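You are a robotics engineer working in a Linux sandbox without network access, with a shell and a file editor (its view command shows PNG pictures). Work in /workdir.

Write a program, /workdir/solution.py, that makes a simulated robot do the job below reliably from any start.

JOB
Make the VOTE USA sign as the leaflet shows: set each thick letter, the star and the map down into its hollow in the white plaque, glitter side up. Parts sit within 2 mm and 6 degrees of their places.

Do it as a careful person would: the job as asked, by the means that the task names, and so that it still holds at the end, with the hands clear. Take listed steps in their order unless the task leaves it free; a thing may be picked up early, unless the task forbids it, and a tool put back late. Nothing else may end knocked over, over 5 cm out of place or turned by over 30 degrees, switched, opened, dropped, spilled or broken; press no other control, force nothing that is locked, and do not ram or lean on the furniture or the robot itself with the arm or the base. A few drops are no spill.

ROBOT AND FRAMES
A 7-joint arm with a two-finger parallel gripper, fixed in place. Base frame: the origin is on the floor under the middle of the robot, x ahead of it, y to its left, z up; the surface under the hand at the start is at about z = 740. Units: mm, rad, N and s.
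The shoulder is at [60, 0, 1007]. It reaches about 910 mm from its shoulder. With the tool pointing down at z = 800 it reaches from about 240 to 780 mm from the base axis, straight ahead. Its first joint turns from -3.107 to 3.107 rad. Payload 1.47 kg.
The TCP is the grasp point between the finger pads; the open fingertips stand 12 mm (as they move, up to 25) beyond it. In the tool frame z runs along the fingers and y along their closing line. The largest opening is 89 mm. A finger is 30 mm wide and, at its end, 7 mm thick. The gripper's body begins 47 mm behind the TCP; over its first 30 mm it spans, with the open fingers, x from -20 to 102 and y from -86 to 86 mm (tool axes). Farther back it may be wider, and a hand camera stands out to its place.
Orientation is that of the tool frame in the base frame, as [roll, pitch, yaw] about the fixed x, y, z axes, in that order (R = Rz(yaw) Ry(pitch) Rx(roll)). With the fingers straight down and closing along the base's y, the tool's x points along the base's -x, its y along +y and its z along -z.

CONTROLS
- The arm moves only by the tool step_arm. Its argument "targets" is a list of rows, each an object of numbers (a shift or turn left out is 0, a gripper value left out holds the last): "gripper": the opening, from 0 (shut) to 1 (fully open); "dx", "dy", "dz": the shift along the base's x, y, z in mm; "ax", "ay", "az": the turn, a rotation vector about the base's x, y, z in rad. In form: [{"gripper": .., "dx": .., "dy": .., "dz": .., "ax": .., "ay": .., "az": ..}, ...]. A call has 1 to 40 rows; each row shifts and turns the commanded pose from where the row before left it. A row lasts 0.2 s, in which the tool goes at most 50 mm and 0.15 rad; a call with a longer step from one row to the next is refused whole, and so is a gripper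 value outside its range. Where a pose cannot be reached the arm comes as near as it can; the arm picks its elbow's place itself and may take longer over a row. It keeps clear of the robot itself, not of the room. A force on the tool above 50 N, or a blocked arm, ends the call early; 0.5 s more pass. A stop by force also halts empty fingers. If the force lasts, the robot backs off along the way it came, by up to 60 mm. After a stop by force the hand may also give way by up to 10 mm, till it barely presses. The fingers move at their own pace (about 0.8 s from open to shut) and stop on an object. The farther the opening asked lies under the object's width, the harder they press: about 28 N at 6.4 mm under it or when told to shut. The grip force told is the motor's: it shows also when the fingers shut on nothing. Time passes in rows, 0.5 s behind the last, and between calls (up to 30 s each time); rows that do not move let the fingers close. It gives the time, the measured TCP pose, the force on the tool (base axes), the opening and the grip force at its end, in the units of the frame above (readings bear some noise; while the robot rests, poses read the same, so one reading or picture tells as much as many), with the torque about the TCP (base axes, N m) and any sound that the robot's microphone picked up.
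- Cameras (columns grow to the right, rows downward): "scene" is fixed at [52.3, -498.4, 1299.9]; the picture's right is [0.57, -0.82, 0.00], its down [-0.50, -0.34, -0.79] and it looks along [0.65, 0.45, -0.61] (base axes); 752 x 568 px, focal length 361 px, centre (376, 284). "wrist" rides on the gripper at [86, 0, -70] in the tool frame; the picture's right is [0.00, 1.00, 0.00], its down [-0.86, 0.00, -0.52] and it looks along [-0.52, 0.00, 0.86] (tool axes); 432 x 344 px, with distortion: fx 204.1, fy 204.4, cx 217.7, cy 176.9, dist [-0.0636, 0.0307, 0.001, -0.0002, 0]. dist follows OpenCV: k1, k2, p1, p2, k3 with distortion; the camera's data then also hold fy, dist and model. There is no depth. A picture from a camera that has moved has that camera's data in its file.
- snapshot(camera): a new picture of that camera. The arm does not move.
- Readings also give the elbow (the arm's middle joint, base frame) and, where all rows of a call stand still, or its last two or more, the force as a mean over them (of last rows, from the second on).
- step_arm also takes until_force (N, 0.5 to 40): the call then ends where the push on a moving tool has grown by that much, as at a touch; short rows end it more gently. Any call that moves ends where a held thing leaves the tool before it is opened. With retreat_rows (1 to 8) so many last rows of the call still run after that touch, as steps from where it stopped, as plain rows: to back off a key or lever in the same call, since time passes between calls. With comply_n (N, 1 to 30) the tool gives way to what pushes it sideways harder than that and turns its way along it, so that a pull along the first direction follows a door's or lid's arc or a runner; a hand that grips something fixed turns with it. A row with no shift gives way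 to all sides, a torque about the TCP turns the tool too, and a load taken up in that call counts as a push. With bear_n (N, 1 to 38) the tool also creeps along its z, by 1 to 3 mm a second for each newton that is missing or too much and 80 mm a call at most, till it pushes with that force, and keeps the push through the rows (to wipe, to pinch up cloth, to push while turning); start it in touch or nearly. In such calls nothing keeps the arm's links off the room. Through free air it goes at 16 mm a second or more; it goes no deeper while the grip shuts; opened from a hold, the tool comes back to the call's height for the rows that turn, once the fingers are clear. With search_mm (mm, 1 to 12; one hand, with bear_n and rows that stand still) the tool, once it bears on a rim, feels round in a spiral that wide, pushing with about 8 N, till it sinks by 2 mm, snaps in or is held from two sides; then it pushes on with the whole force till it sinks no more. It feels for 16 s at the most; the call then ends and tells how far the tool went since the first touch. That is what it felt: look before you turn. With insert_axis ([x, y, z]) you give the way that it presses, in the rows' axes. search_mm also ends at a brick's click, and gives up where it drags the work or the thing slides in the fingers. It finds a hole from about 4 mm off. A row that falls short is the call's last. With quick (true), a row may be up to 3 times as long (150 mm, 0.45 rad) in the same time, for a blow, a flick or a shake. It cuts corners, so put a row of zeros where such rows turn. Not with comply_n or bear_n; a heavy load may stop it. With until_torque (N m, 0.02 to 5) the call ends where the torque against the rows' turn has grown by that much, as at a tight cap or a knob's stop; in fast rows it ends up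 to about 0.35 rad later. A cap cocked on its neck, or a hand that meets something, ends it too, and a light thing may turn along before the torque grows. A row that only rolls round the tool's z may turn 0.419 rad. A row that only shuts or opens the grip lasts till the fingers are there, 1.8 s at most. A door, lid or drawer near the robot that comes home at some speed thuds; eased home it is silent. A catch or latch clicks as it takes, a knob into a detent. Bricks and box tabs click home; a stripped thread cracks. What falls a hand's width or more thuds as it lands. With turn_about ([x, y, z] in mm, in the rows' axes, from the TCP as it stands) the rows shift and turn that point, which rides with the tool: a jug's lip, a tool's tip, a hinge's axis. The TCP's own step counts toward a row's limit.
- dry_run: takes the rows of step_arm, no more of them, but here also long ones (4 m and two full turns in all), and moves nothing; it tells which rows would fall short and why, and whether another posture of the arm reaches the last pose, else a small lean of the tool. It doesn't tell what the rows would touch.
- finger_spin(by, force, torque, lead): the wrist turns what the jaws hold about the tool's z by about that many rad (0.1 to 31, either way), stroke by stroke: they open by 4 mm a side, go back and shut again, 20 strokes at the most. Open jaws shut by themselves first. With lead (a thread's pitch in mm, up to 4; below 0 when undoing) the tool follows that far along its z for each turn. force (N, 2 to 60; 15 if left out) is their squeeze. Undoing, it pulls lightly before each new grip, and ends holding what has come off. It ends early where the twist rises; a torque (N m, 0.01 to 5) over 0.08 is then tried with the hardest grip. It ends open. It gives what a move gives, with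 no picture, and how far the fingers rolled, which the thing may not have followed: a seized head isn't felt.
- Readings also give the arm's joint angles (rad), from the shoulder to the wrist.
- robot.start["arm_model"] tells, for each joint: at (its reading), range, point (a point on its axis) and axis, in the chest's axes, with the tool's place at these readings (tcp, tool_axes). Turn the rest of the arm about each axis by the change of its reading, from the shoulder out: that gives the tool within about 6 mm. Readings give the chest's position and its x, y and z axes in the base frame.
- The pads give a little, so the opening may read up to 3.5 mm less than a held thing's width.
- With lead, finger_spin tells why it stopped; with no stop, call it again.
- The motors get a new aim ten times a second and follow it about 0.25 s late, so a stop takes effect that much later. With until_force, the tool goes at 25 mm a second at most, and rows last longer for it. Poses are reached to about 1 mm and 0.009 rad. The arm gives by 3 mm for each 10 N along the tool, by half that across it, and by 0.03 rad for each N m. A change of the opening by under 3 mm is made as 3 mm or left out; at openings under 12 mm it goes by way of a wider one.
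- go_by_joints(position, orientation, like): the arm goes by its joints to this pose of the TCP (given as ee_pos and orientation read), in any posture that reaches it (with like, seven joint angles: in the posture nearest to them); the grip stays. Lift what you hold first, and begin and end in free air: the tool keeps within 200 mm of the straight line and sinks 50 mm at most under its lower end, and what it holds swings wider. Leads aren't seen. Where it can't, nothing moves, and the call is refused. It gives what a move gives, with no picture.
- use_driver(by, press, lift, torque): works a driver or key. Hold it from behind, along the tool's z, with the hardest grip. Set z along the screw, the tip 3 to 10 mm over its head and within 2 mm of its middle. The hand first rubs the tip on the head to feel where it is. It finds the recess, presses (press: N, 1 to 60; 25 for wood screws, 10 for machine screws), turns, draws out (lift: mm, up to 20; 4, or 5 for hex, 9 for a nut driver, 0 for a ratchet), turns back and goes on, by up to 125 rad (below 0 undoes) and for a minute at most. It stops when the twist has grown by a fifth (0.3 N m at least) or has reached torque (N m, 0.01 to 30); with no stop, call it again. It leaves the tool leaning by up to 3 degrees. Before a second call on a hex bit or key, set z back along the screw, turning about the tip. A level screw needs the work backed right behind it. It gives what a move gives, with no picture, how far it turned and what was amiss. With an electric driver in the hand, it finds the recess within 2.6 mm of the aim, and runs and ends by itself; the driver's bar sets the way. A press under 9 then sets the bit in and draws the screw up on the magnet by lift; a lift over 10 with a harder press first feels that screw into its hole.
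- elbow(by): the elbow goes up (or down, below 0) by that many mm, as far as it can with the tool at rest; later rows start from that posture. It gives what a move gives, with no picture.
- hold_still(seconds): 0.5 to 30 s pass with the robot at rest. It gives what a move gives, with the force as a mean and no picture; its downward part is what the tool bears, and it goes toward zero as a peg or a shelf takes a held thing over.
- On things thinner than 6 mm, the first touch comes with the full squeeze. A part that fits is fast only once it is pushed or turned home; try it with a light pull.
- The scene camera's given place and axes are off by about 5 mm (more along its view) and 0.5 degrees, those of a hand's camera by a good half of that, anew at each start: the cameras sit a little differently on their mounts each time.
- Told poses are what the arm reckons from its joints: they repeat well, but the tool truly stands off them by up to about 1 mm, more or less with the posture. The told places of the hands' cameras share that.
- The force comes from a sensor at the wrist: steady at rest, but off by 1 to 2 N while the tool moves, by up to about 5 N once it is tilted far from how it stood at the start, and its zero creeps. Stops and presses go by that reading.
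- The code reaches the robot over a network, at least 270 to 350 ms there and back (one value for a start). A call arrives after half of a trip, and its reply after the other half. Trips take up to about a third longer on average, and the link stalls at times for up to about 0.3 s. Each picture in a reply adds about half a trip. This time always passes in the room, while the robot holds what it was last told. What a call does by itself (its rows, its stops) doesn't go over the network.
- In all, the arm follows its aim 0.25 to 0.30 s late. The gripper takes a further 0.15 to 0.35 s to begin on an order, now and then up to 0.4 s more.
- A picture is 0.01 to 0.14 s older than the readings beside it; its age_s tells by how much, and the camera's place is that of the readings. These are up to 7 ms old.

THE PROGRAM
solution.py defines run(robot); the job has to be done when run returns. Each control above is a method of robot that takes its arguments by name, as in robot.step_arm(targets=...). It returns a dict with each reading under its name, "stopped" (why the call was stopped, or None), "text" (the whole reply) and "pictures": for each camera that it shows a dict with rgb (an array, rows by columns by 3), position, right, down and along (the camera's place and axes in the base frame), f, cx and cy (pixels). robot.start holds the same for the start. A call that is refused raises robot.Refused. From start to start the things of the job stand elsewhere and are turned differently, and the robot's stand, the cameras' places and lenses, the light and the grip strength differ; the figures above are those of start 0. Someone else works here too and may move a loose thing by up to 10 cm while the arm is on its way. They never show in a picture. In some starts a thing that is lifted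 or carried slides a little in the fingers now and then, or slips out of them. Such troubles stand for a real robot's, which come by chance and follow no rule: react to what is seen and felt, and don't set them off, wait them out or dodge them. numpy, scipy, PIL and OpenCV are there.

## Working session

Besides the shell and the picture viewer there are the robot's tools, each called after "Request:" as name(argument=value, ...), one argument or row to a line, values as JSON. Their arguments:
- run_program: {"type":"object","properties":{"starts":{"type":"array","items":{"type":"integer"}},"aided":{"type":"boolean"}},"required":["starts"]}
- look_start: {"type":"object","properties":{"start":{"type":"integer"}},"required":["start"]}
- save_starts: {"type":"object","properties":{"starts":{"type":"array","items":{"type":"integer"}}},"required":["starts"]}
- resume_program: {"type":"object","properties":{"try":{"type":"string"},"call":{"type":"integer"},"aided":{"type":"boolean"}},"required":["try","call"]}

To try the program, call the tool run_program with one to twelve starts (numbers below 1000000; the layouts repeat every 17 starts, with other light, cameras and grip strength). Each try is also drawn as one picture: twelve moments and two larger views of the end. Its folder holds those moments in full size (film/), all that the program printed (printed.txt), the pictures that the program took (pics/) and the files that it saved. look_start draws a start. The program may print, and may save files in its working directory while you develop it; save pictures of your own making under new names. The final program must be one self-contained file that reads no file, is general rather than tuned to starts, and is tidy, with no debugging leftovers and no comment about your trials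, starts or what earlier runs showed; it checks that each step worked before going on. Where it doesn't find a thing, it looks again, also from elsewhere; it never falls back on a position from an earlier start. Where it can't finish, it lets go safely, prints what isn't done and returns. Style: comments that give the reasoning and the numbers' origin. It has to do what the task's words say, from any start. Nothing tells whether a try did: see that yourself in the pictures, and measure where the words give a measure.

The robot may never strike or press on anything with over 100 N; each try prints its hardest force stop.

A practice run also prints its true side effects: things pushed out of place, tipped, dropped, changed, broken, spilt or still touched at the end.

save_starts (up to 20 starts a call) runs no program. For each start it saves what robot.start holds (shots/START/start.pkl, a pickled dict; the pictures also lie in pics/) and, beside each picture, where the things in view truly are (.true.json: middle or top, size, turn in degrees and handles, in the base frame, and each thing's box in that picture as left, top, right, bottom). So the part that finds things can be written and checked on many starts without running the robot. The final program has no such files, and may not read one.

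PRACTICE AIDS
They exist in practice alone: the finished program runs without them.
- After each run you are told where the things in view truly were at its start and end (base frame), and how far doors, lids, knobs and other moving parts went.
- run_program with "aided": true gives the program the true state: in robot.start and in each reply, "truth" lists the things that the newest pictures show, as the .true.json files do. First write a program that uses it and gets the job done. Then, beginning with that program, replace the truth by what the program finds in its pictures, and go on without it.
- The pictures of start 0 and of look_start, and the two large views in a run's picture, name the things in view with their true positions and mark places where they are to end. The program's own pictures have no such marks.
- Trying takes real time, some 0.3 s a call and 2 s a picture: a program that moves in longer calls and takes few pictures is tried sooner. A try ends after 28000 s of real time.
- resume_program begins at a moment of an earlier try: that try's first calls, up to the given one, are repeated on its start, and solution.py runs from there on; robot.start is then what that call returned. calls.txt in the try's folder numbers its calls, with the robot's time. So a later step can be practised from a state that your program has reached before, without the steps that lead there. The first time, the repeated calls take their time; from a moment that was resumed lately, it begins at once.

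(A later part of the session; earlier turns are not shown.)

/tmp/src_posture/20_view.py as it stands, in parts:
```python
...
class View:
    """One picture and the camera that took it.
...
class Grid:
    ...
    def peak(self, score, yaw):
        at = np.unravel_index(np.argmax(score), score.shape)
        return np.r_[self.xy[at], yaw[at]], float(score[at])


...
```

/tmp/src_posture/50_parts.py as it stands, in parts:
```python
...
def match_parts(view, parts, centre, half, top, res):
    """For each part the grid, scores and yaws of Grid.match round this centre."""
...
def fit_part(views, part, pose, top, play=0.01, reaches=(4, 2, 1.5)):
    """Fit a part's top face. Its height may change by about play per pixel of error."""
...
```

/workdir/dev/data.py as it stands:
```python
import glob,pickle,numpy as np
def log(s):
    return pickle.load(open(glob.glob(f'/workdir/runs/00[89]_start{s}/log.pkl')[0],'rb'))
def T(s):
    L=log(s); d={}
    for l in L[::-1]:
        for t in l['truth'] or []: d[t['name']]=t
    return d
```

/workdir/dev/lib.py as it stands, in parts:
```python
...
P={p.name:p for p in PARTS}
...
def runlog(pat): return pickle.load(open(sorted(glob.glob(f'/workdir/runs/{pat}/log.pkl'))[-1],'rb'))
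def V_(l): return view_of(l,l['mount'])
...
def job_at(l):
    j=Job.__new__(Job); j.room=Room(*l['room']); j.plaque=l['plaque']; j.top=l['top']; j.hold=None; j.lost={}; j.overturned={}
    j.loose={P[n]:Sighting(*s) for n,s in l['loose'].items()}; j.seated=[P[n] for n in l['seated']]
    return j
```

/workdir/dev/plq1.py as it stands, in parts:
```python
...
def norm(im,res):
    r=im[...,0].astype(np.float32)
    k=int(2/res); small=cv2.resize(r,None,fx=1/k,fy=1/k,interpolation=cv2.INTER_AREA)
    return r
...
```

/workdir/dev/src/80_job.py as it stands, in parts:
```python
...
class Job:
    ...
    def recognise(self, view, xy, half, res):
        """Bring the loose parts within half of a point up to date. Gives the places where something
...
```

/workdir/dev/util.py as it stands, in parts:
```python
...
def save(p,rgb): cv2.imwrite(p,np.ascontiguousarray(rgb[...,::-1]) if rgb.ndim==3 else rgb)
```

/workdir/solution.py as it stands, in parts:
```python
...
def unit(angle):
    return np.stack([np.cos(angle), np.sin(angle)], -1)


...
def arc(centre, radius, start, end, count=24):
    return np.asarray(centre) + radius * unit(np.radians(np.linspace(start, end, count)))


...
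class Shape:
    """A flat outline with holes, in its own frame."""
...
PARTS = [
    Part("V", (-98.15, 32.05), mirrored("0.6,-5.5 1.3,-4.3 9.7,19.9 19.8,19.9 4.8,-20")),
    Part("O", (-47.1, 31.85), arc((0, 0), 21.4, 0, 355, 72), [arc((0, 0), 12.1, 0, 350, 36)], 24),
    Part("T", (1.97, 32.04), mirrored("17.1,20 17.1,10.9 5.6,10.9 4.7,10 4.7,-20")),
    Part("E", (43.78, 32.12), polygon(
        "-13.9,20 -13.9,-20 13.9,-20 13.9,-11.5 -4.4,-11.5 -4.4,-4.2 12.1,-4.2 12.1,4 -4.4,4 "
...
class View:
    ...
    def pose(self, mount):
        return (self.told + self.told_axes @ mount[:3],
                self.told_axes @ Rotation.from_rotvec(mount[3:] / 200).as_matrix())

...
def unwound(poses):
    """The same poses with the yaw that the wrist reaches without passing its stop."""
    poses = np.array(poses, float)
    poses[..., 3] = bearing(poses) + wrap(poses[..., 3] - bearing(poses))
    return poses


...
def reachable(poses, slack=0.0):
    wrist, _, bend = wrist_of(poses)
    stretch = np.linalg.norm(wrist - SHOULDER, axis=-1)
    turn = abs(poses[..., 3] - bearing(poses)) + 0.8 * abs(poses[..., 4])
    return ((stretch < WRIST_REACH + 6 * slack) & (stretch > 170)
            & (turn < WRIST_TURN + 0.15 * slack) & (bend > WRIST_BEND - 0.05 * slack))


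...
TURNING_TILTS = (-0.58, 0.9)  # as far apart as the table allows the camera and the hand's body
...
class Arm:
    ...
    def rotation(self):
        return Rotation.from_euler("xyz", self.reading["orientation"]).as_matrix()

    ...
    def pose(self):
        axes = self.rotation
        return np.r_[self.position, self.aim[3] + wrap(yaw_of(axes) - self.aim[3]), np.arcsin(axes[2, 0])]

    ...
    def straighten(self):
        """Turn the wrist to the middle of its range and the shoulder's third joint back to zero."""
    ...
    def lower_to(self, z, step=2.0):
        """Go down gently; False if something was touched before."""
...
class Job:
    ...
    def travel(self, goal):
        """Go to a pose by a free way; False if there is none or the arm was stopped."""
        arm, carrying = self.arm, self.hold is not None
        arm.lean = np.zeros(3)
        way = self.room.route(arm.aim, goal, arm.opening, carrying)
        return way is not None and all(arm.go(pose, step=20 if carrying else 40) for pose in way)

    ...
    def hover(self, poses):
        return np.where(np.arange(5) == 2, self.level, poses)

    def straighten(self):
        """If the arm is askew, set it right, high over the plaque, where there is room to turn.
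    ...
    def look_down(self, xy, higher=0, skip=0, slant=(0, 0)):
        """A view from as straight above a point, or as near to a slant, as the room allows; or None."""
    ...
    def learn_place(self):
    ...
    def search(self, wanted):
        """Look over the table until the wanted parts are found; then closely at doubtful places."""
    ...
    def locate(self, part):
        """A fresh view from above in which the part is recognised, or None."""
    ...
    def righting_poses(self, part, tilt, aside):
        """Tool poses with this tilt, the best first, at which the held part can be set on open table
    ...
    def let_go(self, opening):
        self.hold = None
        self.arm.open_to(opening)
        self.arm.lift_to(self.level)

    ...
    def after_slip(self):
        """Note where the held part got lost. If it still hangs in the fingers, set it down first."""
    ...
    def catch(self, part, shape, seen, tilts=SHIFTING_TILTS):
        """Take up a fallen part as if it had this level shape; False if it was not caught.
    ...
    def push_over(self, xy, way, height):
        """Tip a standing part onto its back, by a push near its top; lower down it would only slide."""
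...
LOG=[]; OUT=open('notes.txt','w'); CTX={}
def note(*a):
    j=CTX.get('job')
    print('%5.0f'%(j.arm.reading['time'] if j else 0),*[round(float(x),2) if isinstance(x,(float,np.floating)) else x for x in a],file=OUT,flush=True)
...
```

```bash
cd /workdir; sed -n 412,486p runs/044_start303/calls.txt | tr '\n' ';'; python3 - <<'E'
from PIL import Image, ImageDraw
ids=[415,423,426,438,440,446,449,451,453,456,461,482]
W=Image.new('RGB',(432*4,344*3))
for k,i in enumerate(ids):
    im=Image.open(f'runs/044_start303/pics/{i:03d}_wrist.png').convert('RGB')
    ImageDraw.Draw(im).text((4,4),str(i),fill=(255,255,0))
    W.paste(im,(432*(k%4),344*(k//4)))
W.save('/tmp/m1.png')
E
```

```text
412 725.8 s snapshot;413 731.0 s step_arm;414 733.1 s step_arm;415 735.2 s step_arm;416 737.3 s step_arm;417 744.5 s step_arm;418 746.2 s step_arm;419 747.3 s step_arm;420 749.4 s step_arm;421 751.6 s step_arm;422 753.6 s step_arm;423 755.7 s step_arm;424 756.9 s elbow;425 764.2 s step_arm;426 765.7 s step_arm;427 767.8 s step_arm;428 769.1 s step_arm;429 772.4 s step_arm;430 773.6 s elbow;431 775.2 s step_arm;432 775.6 s snapshot;433 779.0 s step_arm;434 780.2 s elbow;435 780.6 s snapshot;436 782.5 s step_arm;437 783.8 s elbow;438 784.2 s snapshot;439 786.1 s step_arm;440 787.3 s elbow;441 787.6 s snapshot;442 789.6 s step_arm;443 790.8 s elbow;444 791.2 s snapshot;445 810.1 s step_arm;446 811.6 s elbow;447 813.7 s step_arm;448 815.1 s elbow;449 815.5 s snapshot;450 817.4 s step_arm;451 818.6 s elbow;452 819.0 s snapshot;453 821.3 s step_arm;454 822.7 s elbow;455 824.8 s step_arm;456 826.1 s elbow;457 826.5 s snapshot;458 828.8 s step_arm;459 830.2 s elbow;460 832.3 s step_arm;461 833.6 s elbow;462 834.0 s snapshot;463 835.9 s step_arm;464 837.4 s elbow;465 837.8 s snapshot;466 843.5 s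 step_arm;467 844.7 s elbow;468 847.1 s step_arm;469 848.3 s elbow;470 850.6 s step_arm;471 851.8 s elbow;472 852.1 s snapshot;473 854.6 s step_arm;474 855.9 s elbow;475 856.3 s snapshot;476 858.6 s step_arm;477 860.2 s elbow;478 860.5 s snapshot;479 863.2 s step_arm;480 864.6 s elbow;481 865.0 s snapshot;482 868.0 s step_arm;483 869.2 s elbow;484 869.6 s snapshot;485 872.1 s step_arm;486 873.3 s elbow;
```

View /tmp/m1.png

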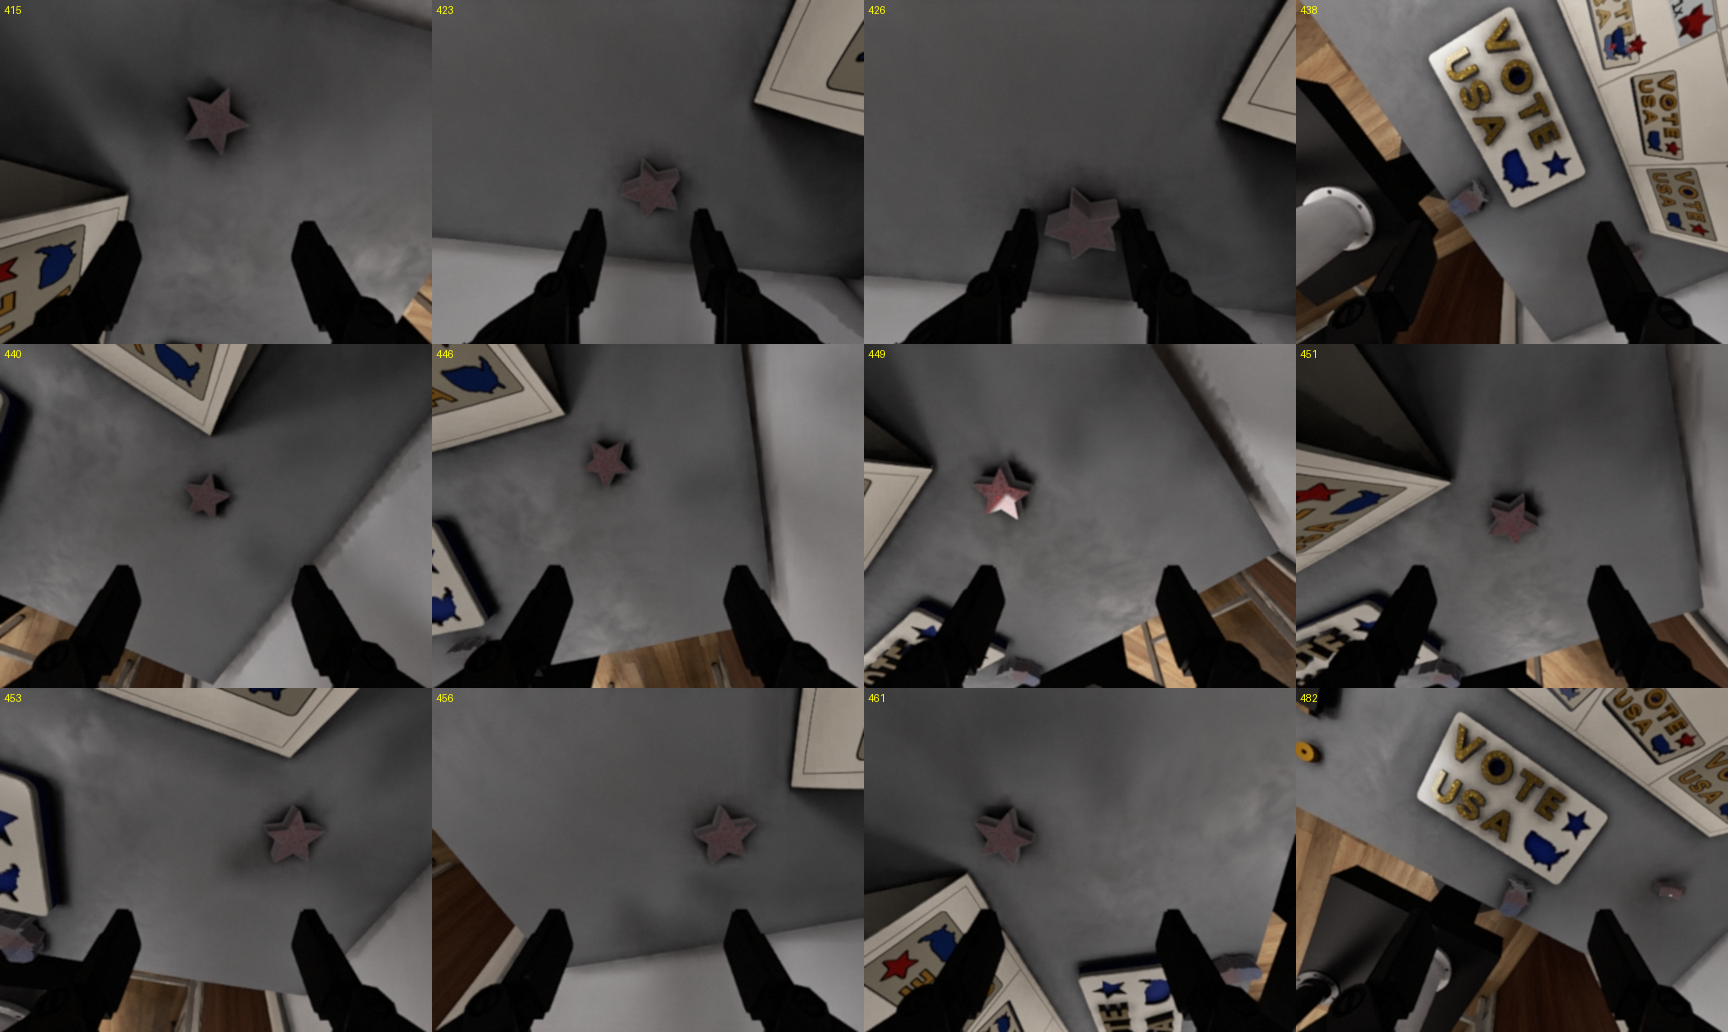

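```bash
cd /workdir; ls dev; cat dev/src/99_debug.py | head -150; python3 - <<'E'
from PIL import Image, ImageDraw
ids=[485,489,492,495,500,503,524,527,533,568,570,573,575,578,580,583,810,812,819,821]
W=Image.new('RGB',(432*4,344*5))
for k,i in enumerate(ids):
    im=Image.open(f'runs/044_start303/pics/{i:03d}_wrist.png').convert('RGB')
    ImageDraw.Draw(im).text((4,4),str(i),fill=(255,255,0))
    W.paste(im,(432*(k%4),344*(k//4)))
W.save('/tmp/m1.png')
E
```

```text
a.png
av.pkl
b.png
build.sh
c.png
cal.pkl
data.py
drops.py
droptest.py
droptest2.py
droptest3.py
e1.py
e2.py
e3.py
e4.py
e5.py
ed.py
explib.py
fallen.pkl
hand.py
kin.py
lib.py
mock.py
p6.py
parts1.py
parts2.py
plq.pkl
plq0.py
plq1.py
plq2.pkl
plq2.py
pushtest.py
r39.sh
room.pkl
rooms.pkl
s.pkl
sE.pkl
sc0.png
sc1.png
sc2.png
src
starttest.py
sum.sh
t1.py
t10.py
t11.py
t12.py
t13.py
t14.py
t15.py
t16.py
t17.py
t18.py
t19.py
t1b.py
t2.py
t20.py
t21.py
t22.py
t23.py
t24.py
t25.py
t26.py
t27.py
t28.py
t29.py
t3.py
t30.py
t31.py
t32.py
t33.py
t34.py
t35.py
t36.py
t37.py
t38.py
t39.py
t4.py
t40.py
t41.py
t42.py
t43.py
t44.py
t45.py
t46.py
t47.py
t48.py
t49.py
t5.py
t50.py
t6.py
t7.py
t8.py
t9.py
touch.pkl
util.py
ws.png

import pickle, time, sys, traceback, inspect
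np.set_printoptions(suppress=True, precision=2, linewidth=200)
LOG=[]; OUT=open('notes.txt','w'); CTX={}
def note(*a):
    j=CTX.get('job')
    print('%5.0f'%(j.arm.reading['time'] if j else 0),*[round(float(x),2) if isinstance(x,(float,np.floating)) else x for x in a],file=OUT,flush=True)
def callers(n=3): 
    f=sys._getframe(2); o=[]
    while f and len(o)<n:
        if f.f_code.co_name not in('g','<genexpr>'): o.append(f.f_code.co_name)
        f=f.f_back
    return '/'.join(o)
def look(self):
    if self.reading['time']>3000 or len(LOG)>320: raise RuntimeError('too long')
    r=self.robot.snapshot(camera='wrist'); j=CTX['job']
    tag=callers()
    LOG.append(dict(tag=tag,pic=r['pictures']['wrist'],truth=r.get('truth'),mount=self.mount,r={k:v for k,v in self.reading.items() if k not in('pictures','truth')},hold=j.hold and (j.hold.part.name,)+tuple(j.hold[1:]),top=j.top,plaque=j.plaque,seated=[p.name for p in j.seated],loose={p.name:tuple(s) for p,s in j.loose.items()},room=j.room and (j.room.table,j.room.z,j.room.leaflet)))
    note('#%d'%(len(LOG)-1),tag,self.pose)
    return View(r['pictures']['wrist'], self.mount, (self.position, self.rotation, self.opening))
Arm.look=look
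_move=Arm.move
def move(self,goal,*a,**k):
    c=callers(3); j=CTX['job']; CTX['n']=CTX.get('n',0)+c.startswith('settle')
    if 'lower_to/insert' in c and j.hold: CTX['s']=turned((self.position+self.rotation@j.hold.origin)[:2]-j.home(j.hold.part)[:2],-self.pose[3])
    try: ok=_move(self,goal,*a,**k)
    except Slipped:
        note('SLIP',j.hold and j.hold.part.name,c,self.pose,self.opening,self.reading['stopped']); raise
    st=self.reading['stopped'] or ''
    if 'leant' in self.reading['text']: note('STOP LEANT',c,self.pose,self.reading['joint angles'],[x for x in self.reading['text'].split('\n') if 'leant' in x])
    if 'lower_to/insert' in c and k.get('step')==1 and j.hold:
        p=self.position+self.rotation@j.hold.origin; h=j.home(j.hold.part); yaw=self.pose[3]+j.hold.heading
        per=2*np.pi/j.hold.part.symmetry
        note('TOUCH',j.hold.part.name,'%.2f %.2f %.2f %.2f'%(*turned(p[:2]-h[:2],-self.pose[3]),np.degrees((yaw-h[2]+per/2)%per-per/2),p[2]-j.top+6),CTX.pop('n',0),'hold %.2f %.2f %.2f %.4f'%(*j.hold.origin,j.hold.heading),'' if 'changed by' in st else st[:200] or 'NOSTOP')
    elif not ok and not ('changed by' in st and ('feel' in c or 'set_down' in c)): note('STOP',c,self.pose-goal,self.reading['force'],self.opening,st[:200],'reach' if 'out of reach' in self.reading['text'] else '')
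    if c.startswith('drag'): note('  dragmove',self.pose-goal,self.reading['force'])
    return ok
Arm.move=move
def spy(name,show=lambda r:r,quiet=lambda r:False):
    if not hasattr(Job,name): return
    f=getattr(Job,name)
    def g(self,*a,**k):
        r=f(self,*a,**k)
        if not quiet(r): note('  ',name,*[x.name for x in a if isinstance(x,Part)],show(r))
        return r
    setattr(Job,name,g)
_fit=fit_part
def fit_part(views,part,*a,**k):
    r=_fit(views,part,*a,**k); c=callers(1); j=CTX['job']
    if c=='recognise': CTX.setdefault('f',[]).append('%s%.2f'%(part.name,r.share))
    else: note('   fit',c,part.name,relative(r.pose,j.arm.pose[[0,1,3]])*[1,1,57.3],r.top-j.top,r.share)
    return r
_fh=fit_hold
def fit_hold(views,hold):
    r=_fh(views,hold); note('   hold',r.origin-hold.origin,57.3*(r.heading-hold.heading)); return r
spy('recognise',lambda r:(len(r),' '.join(CTX.pop('f',[]))))
for n in 'check_again pick insert is_seated shift set_down setting_grip shifting_grip rescue retrieve drag dragging_way catch turn_up move_neighbour'.split(): spy(n)
spy('feel',lambda r:r and r-CTX['job'].top); spy('track_plaque',quiet=lambda r:r); spy('travel',quiet=lambda r:r); spy('locate',quiet=lambda r:r)
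_sf=spot_fallen
def spot_fallen(views,part,centre,z,th):
    r=_sf(views,part,centre,z,th); t=[t for l in LOG[-len(views):] for t in l['truth'] or [] if 'thick' in t['name'] and (' %s letter'%part.name.lower() in t['name'] or part.name in t['name'])]
    LOG[-1]['fallen']=(part.name,len(views),centre)
    note('FALLEN',part.name,t and (t[0]['centre'],t[0]['yaw'],t[0]['tilt']),*['(%.0f %.0f %.0f y%.0f l%.0f s%.2f)'%(*s.pose[:2],s.top-8,np.degrees(s.pose[2]),57*np.linalg.norm(s.lean),s.share) for s in r[:3]]); return r
spot_fallen=spot_fallen
_find=Traces.find
def find(self,part,half,*a):
    r=_find(self,part,half,*a); n=len(self.eyes); t=[t for l in LOG[-n:] for t in l['truth'] or [] if 'thick' in t['name'] and (' %s letter'%part.name.lower() in t['name'] or part.name in t['name'])]
    LOG[-1]['body']=(part.name,n,self.grid.xy.mean((0,1)),half)
    note('BODY',part.name,half,n,t and (t[0]['centre'],t[0]['tilt']),'->',r.middle.round(),'%.0f s%.2f'%(np.degrees(np.arccos(np.clip(r.axes[2,2],-1,1))),r.score)); return r
Traces.find=find
_ut=Arm.straighten
def straighten(self):
    a=np.round(self.reading['joint angles'],2); p=self.pose; _ut(self); note('STOP UNTWIST',a,np.round(self.reading['joint angles'],2),self.pose-p)
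Arm.straighten=straighten
_init=Job.__init__
def init(self,robot):
    CTX['job']=self; _init(self,robot)
Job.__init__=init
_run=run
def run(robot):
    try: _run(robot)
    except Exception: traceback.print_exc(); traceback.print_exc(file=OUT)
    finally:
        j=CTX['job']; note('END',''.join(p.name for p in j.seated),j.top,'cpu',time.process_time())
        pickle.dump(LOG,open('log.pkl','wb'))
```

View /tmp/m1.png

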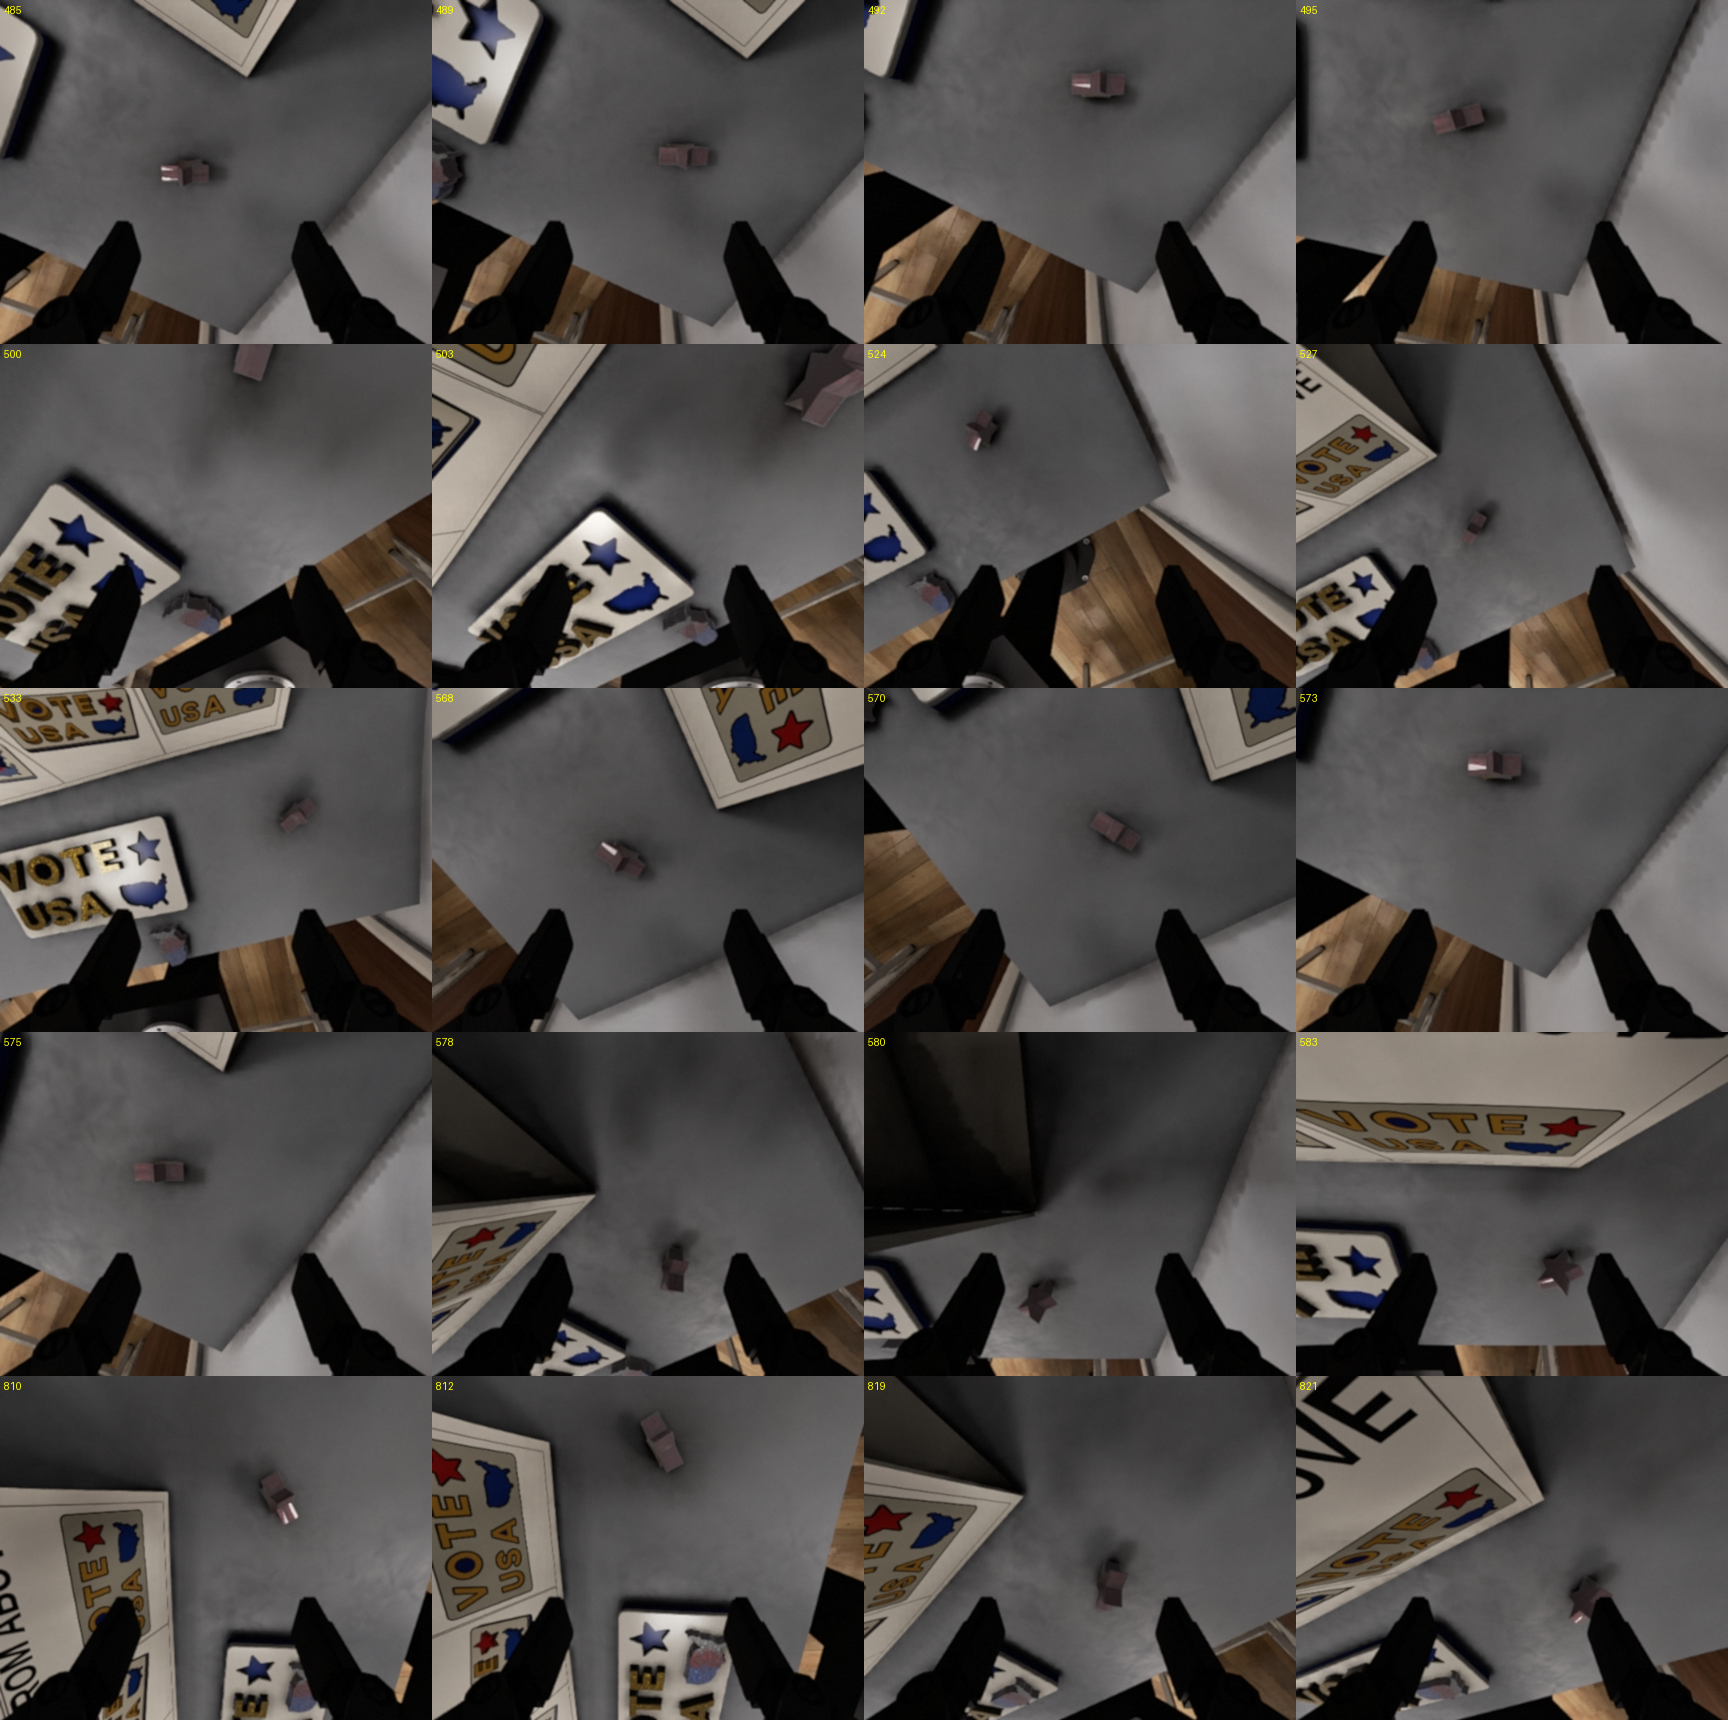

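```bash
cd /workdir/dev; for f in lib.py explib.py drops.py droptest3.py t48.py t49.py; do echo "=== $f"; cat $f; done; ls -la *.pkl; ls ../runs | awk -F_ '{print $1}' | uniq -c | tr '\n' ' '
```

```text
=== lib.py
import glob,sys,time,pickle
sys.path.insert(0,'/workdir/dev')
exec(''.join(open(f).read() for f in sorted(glob.glob('/workdir/dev/src/[0-8]*.py'))))
from util import tile,save,start
from data import log,T
np.set_printoptions(suppress=True,precision=2,linewidth=170)
def hand_of(r): return (np.array(r['ee_pos']),Rotation.from_euler('xyz',r['orientation']).as_matrix(),r['opening'])
def view_of(l,mount=np.zeros(6)):
    return View(l['pic'],mount if 'dist' in l['pic'] else np.zeros(6),hand_of(l['r']) if 'dist' in l['pic'] else None)
P={p.name:p for p in PARTS}
def pname(n): return n.split()[1].upper() if 'letter' in n else n.split()[2]
def tpose(t):
    p=np.r_[t['centre'][:2],np.radians(t['yaw'])]
    return compose(p,[0,-2.25,0]) if 'star' in t['name'] else p
def runlog(pat): return pickle.load(open(sorted(glob.glob(f'/workdir/runs/{pat}/log.pkl'))[-1],'rb'))
def V_(l): return view_of(l,l['mount'])
def bright(im,g=.7): return (255*(np.clip(im,0,255)/255)**g).astype(np.uint8)
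def job_at(l):
    j=Job.__new__(Job); j.room=Room(*l['room']); j.plaque=l['plaque']; j.top=l['top']; j.hold=None; j.lost={}; j.overturned={}
    j.loose={P[n]:Sighting(*s) for n,s in l['loose'].items()}; j.seated=[P[n] for n in l['seated']]
    return j
=== explib.py
import numpy as np, pickle, time, os
from scipy.spatial.transform import Rotation as Rot
np.set_printoptions(suppress=True)
def down(yaw, tilt=0.0):
    R=Rot.from_euler('xyz',[np.pi,0,yaw]).as_matrix()
    return R@Rot.from_rotvec([0,tilt,0]).as_matrix()
class Arm:
    def __init__(s,robot):
        s.robot=robot; s.r=robot.start; s.log=[]
        s.p,s.R=s.meas(); s.tilt=0
        y=np.arctan2(s.R[1,0],s.R[0,0]); az=np.arctan2(s.p[1],s.p[0]-60)
        s.yaw=y+2*np.pi*np.round((az-s.r['joint angles'][6]-y)/(2*np.pi))
    def meas(s): return np.array(s.r['ee_pos']), Rot.from_euler('xyz',s.r['orientation']).as_matrix()
    def rows(s,p,yaw,tilt=0,step=45,astep=.14,g=None):
        d=np.array(p)-s.p
        n=int(max(1,np.ceil(np.linalg.norm(d)/step),np.ceil(np.hypot(yaw-s.yaw,tilt-s.tilt)/astep)))
        out=[]
        for i in range(1,n+1):
            R=down(s.yaw+(yaw-s.yaw)*i/n,s.tilt+(tilt-s.tilt)*i/n)
            w=Rot.from_matrix(R@s.R.T).as_rotvec(); s.R=R
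            row=dict(dx=d[0]/n,dy=d[1]/n,dz=d[2]/n,ax=w[0],ay=w[1],az=w[2])
            if g is not None: row['gripper']=g
            out.append(row)
        s.p=np.array(p,float); s.yaw=yaw; s.tilt=tilt
        return out
    def show(s,tag):
        p,R=s.meas()
        print(tag,'t',s.r['time'],'p',p,'err',(p-s.p).round(1),Rot.from_matrix(R@s.R.T).as_rotvec().round(4),'j',s.r['joint angles'],'F',s.r['force'],'open',s.r['opening'],s.r['gripper_force'],s.r['stopped'],[l for l in s.r['text'].split('\n') if l.split(':')[0] not in ('time','ee_pos','orientation','force','moment','opening','gripper_force','joint angles','elbow','chest position','chest axes')])
    def go(s,rows,tag='',**k):
        while rows:
            s.r=s.robot.step_arm(targets=rows[:40],**k); rows=rows[40:]
        s.show(tag)
        return s.r
    def move(s,p,yaw,tilt=0,tag='',g=None,step=45,**k): return s.go(s.rows(p,yaw,tilt,g=g,step=step)+[{}],tag,**k)
    def elbow(s):
        s.r=s.robot.elbow(by=300); s.show('elbow')
    def snap(s,tag,cam='wrist'):
        r=s.robot.snapshot(camera=cam)
        s.log.append(dict(tag=tag,r={k:v for k,v in s.r.items() if k not in('pictures','truth')},pic=r['pictures'][cam],truth=r.get('truth')))
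        return s.log[-1]
    def dump(s): pickle.dump(s.log,open('log.pkl','wb'))
=== drops.py
from lib import *
def cases(pat):
    for d in sorted(glob.glob('/workdir/runs/'+pat)):
        L=runlog(d.split('/')[-1]); g={}
        for l in L:
            if 'drop' in l: g.setdefault(l['drop'][0],[]).append(l)
        for n,ls in g.items():
            t=[t for l in ls for t in l['truth'] if 'thick' in t['name'] and pname(t['name'])==n]
            yield d[-2:],n,ls,t[0] if t else None
if __name__=='__main__':
    ims=[]
    for s,n,ls,t in cases('019*'):
        print(s,n,len(ls),t and (t['centre'],t['yaw'],t['tilt']),end=' | ')
        v=V_(ls[len(ls)//2]); g=Grid(t['centre'],50,.5,t['centre'][2]+8)
        ims.append(bright(sample(v.rgb,v.project(g.points))[::-1]))
    save('a.png',tile(ims,6))
=== droptest3.py

# development only: overturns some parts on the open table and lets the rescue put that right
_att=Job.attempt; DROPPED=set()
def attempt(self,part):
    k=PARTS.index(part); arm=self.arm
    if part not in DROPPED:
        DROPPED.add(part); rng=np.random.default_rng(int(self.plaque[0]*1000)+len(DROPPED))
        if k%3==CTX.setdefault('third',int(round(self.plaque[1]))%3) and self.locate(part):
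            seen=self.loose.pop(part); self.lost[part]=seen.pose[:2]
            if self.catch(part,part,seen,TURNING_TILTS):
                up=arm.rotation[2]
                any(self.travel(self.hover(pose)) for pose in self.righting_poses(part,sum(TURNING_TILTS)-arm.aim[4],0))
                arm.lower_to(self.room.z+20); up=arm.rotation@up; xy=(arm.position+arm.rotation@self.hold.origin)[:2]+8*up[:2]
                self.let_go(self.hold.opening+10); self.lost[part]=xy; kind='stand'
                if rng.random()<.6:
                    for d in (1,-1):
                        g=unwound(np.r_[xy,self.level,arm.aim[3]+d*np.pi/2,0])
                        if reachable(g) and self.travel(g): self.push_over(xy,up[:2]/np.linalg.norm(up[:2]),36); kind='flip'; break
                note('DROP',part.name,kind); self.disturbed=False
            return True
    return _att(self,part)
Job.attempt=attempt
Job.check_again=lambda self: None
=== t48.py
from lib import *
rooms={}
for f in sorted(glob.glob('/workdir/runs/02[34]*/log.pkl')):
    n=int(f.split('start')[1].split('/')[0])
    if n%17 in rooms: continue
    L=pickle.load(open(f,'rb')); rooms[n%17]=(L[-1]['room'],L[1]['plaque'])
pickle.dump(rooms,open('rooms.pkl','wb'))
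for k in sorted(rooms): print(k,np.round(rooms[k][0][0],2),'plaque uv',np.round(local(rooms[k][1][:2],rooms[k][0][0])),'shoulder uv',np.round(local(SHOULDER[:2],rooms[k][0][0])))
print(WALL_GAP,TABLE_DEPTH,NEXT_JOB)
out=[]
for f in sorted(glob.glob('/workdir/shots/*/start.pkl'),key=lambda f:int(f.split('/')[3])):
    s=pickle.load(open(f,'rb')); n=int(f.split('/')[3]); r=Room(*rooms[n%17][0]); p=np.array(s['ee_pos'])
    out.append((r.gap(p[None])[0],n,np.round(local(p[:2],r.table)),round(bearing(p),2),round(np.linalg.norm(p[:2]-SHOULDER[:2])),p[2],round(s['joint angles'][2],1)))
for o in sorted(out,key=lambda o:o[0])[:22]: print(*o)
=== t49.py
from lib import *
import json
rooms=pickle.load(open('rooms.pkl','rb'))
for f in sorted(glob.glob('/workdir/shots/*/start.pkl'),key=lambda f:int(f.split('/')[3])):
    s=pickle.load(open(f,'rb')); n=int(f.split('/')[3]); r=Room(*rooms[n%17][0]); p=np.array(s['ee_pos'])
    sc=View(s['pictures']['scene']); w=View(s['pictures']['wrist'],np.zeros(6),hand_of(s))
    a=spot_plaque(sc,(350,0),550,758.); b=spot_plaque(w,(350,0),550,758.)
    t=[t for k in ('scene','wrist') for t in json.load(open(f'/workdir/shots/{n}/pics/000_{k}.true.json'))['things'] if 'plaque' in t['name']]
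    best=max(a,b,key=lambda x:x[1])
    err=np.linalg.norm(best[0][:2]-t[0]['centre'][:2]) if t else -1
    if n<17: print('cam',n,np.round(local(sc.position,r.table)),np.round(s['pictures']['scene']['along'],2),round(a[1],2))
    if best[1]<0.5 or err>20: print(n,n%17,'%.2f %.2f err %.0f'%(a[1],b[1],err),'uv',np.round(local(p[:2],r.table)),'gap %.0f'%r.gap(p[None])[0],round(s['joint angles'][2],1))
-rw-r--r-- 1 agent agent  98496595 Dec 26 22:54 av.pkl
-rw-r--r-- 1 agent agent      4111 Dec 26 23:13 cal.pkl
-rw-r--r-- 1 agent agent 111522385 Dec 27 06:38 fallen.pkl
-rw-r--r-- 1 agent agent  34750216 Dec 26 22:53 plq.pkl
-rw-r--r-- 1 agent agent    105658 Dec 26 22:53 plq2.pkl
-rw-r--r-- 1 agent agent      2026 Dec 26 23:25 room.pkl
-rw-r--r-- 1 agent agent      3938 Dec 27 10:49 rooms.pkl
-rw-r--r-- 1 agent agent  46540082 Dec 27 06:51 s.pkl
-rw-r--r-- 1 agent agent      6826 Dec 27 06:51 sE.pkl
-rw-r--r-- 1 agent agent    243079 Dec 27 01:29 touch.pkl
      1 002       1 003       1 004       3 005       1 006       1 007       9 008       8 009       1 010       2 011       1 012       6 013       1 014       5 015       1 016       1 017       1 018       4 019       3 020      12 021       4 022      12 023      12 024       3 025       2 026       3 027       1 028       1 029       3 030       3 031       7 036       1 037       6 038       3 039       8 040       3 041       2 042      12 043      12 044       2 045 
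```

```bash
cd /workdir/dev; cat > r303.py <<'E'
from lib import *
import json
from PIL import Image
L=runlog('045_start303'); l0=[l for l in L if len(l['seated'])==7][-1]
def pic(i):
    f=f'/workdir/runs/044_start303/pics/{i:03d}_wrist'
    d=json.load(open(f+'.json')); d['rgb']=np.array(Image.open(f+'.png').convert('RGB')); return d
v0=V_(l0); Rc=v0.hand[1].T@v0.told_axes; tc=(v0.told-v0.hand[0])@v0.hand[1]
def V3(i,opening=88.9):
    d=pic(i); ax=np.array([d['right'],d['down'],d['along']]).T; R=ax@Rc.T
    return View(d,l0['mount'],(np.array(d['position'])-R@tc,R,opening))
def job():
    j=job_at(l0); j.hold=None; j.loose={p:s for p,s in j.loose.items() if p.name=='map'}; return j
E
cat > t51.py <<'E'
from r303 import *
star=P['star']
for i in (415,440,442,444,446,449,451,453,456,461):
    j=job(); v=V3(i); c=np.array([478,-330.]) if i!=415 else np.array([487,-385.])
    top=j.room.z+16
    for res in (1.5,1.0):
        grid,m=match_parts(v,[star],c,130,top,res); pose,best=grid.peak(*m[star]); s=fit_part([v],star,pose,top)
        print(i,res,pose,round(best,2),s.pose,round(s.share,2),end=' | ')
    print(j.recognise(v,c,130,1.5),[p.name for p in j.loose])
E
python3 t51.py
```

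```text
415 1.5 [ 487.   -385.      0.42] 0.78 [ 487.35 -384.27    0.47] 1.0 | 415 1.0 [ 487.   -384.      0.42] 0.83 [ 487.35 -384.27    0.47] 1.0 | [array([ 544. , -344.5])] ['map', 'star']
440 1.5 [ 488.5 -336.     0. ] 0.79 [ 488.6  -335.95   -0.01] 0.69 | 440 1.0 [ 489. -336.    0.] 0.82 [ 488.59 -335.95   -0.01] 0.69 | [array([ 488.5, -336. ])] ['map']
442 1.5 [ 488.5 -334.5    0. ] 0.85 [ 488.18 -335.77   -0.02] 0.68 | 442 1.0 [ 488. -335.    0.] 0.87 [ 488.17 -335.77   -0.02] 0.68 | [array([ 488.5, -334.5])] ['map']
444 1.5 [ 487. -336.    0.] 0.84 [ 488.08 -336.1    -0.02] 0.68 | 444 1.0 [ 487. -336.    0.] 0.86 [ 488.08 -336.1    -0.02] 0.68 | [array([ 487., -336.])] ['map']
446 1.5 [ 488.5 -336.     0. ] 0.8 [ 487.94 -337.18   -0.01] 0.72 | 446 1.0 [ 488. -337.    0.] 0.84 [ 487.98 -337.26   -0.01] 0.7 | [] ['map', 'star']
449 1.5 [ 488.5 -336.     0. ] 0.88 [ 487.91 -335.99   -0.  ] 0.78 | 449 1.0 [ 488. -336.    0.] 0.91 [ 487.91 -335.99   -0.  ] 0.78 | [] ['map', 'star']
451 1.5 [ 488.5 -336.     0. ] 0.76 [ 487.82 -335.98   -0.01] 0.74 | 451 1.0 [ 488. -336.    0.] 0.79 [ 487.81 -335.97   -0.01] 0.75 | [array([ 545.5, -348. ])] ['map', 'star']
453 1.5 [ 488.5 -336.     0. ] 0.84 [ 488.13 -336.51   -0.01] 0.98 | 453 1.0 [ 488. -336.    0.] 0.85 [ 488.13 -336.51   -0.01] 0.98 | [array([ 544. , -340.5])] ['map', 'star']
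456 1.5 [ 488.5 -336.     0. ] 0.79 [ 488.4  -336.29   -0.01] 0.84 | 456 1.0 [ 488. -336.    0.] 0.8 [ 488.41 -336.29   -0.01] 0.86 | [] ['map', 'star']
461 1.5 [ 488.5 -336.     0. ] 0.78 [ 488.5  -335.73   -0.01] 0.76 | 461 1.0 [ 488. -336.    0.] 0.79 [ 488.5  -335.73   -0.01] 0.77 | [] ['map', 'star']
```

```bash
cd /workdir/dev; cat > paletest.py <<'E'

# development only: stands the star and the map on edge, lays them face down, and records views
def record(self,part,xy,kind,up):
    rng=np.random.default_rng(len(LOG)); c=xy+rng.normal(size=2)*15
    def mark(sort):
        LOG[-1]['pale']=(part.name,kind,sort,up,c)
    for a in 45*unit(np.arange(4)*np.pi/2):
        if self.look_down(c+a,30): mark('wide')
    t=[t for l in LOG[-4:] for t in l['truth'] or [] if 'thick' in t['name'] and part.name in t['name']]
    if t: xy=np.array(t[0]['centre'][:2]); note('PALE',part.name,kind,t[0]['centre'],t[0]['yaw'],t[0]['tilt'])
    for a in np.arange(5)*1.26:
        if self.look_down(xy,0,slant=0.55*unit(self.room.table[2]+a)): mark('slant')
    if self.look_down(xy): mark('close')
    return xy
def work(self):
    arm=self.arm
    self.learn_place(); self.search(PARTS)
    for part in PARTS[7:]:
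        try:
            self.straighten()
            if not self.locate(part): continue
            seen=self.loose.pop(part); self.lost[part]=seen.pose[:2]
            record(self,part,seen.pose[:2],'up',np.array([0,0,1.]))
            if not self.catch(part,part,seen,TURNING_TILTS): self.loose[part]=seen; continue
            up=arm.rotation[2]
            if not any(self.travel(self.hover(pose)) for pose in self.righting_poses(part,sum(TURNING_TILTS)-arm.aim[4],0)): return
            arm.lower_to(self.room.z+20); up=arm.rotation@up; xy=(arm.position+arm.rotation@self.hold.origin)[:2]+8*up[:2]
            self.let_go(self.hold.opening+10); self.lost[part]=xy; yaw=arm.aim[3]
            xy=record(self,part,xy,'stand',up)
            for d in (1,-1):
                g=unwound(np.r_[xy,self.level,yaw+d*np.pi/2,0])
                if reachable(g) and self.travel(g):
                    way=up[:2]/np.linalg.norm(up[:2]); self.push_over(xy,way,40); xy=record(self,part,xy+30*way,'flip',np.array([0,0,-1.])); break
            self.overturned[part]=(Shape(arc((0,0),part.radius,0,350)),np.r_[xy,0],self.room.z+16)
        except Slipped:
            self.after_slip()
Job.work=work
E
cat src/*.py paletest.py > ../solution.py
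```

```text
(no output)
```

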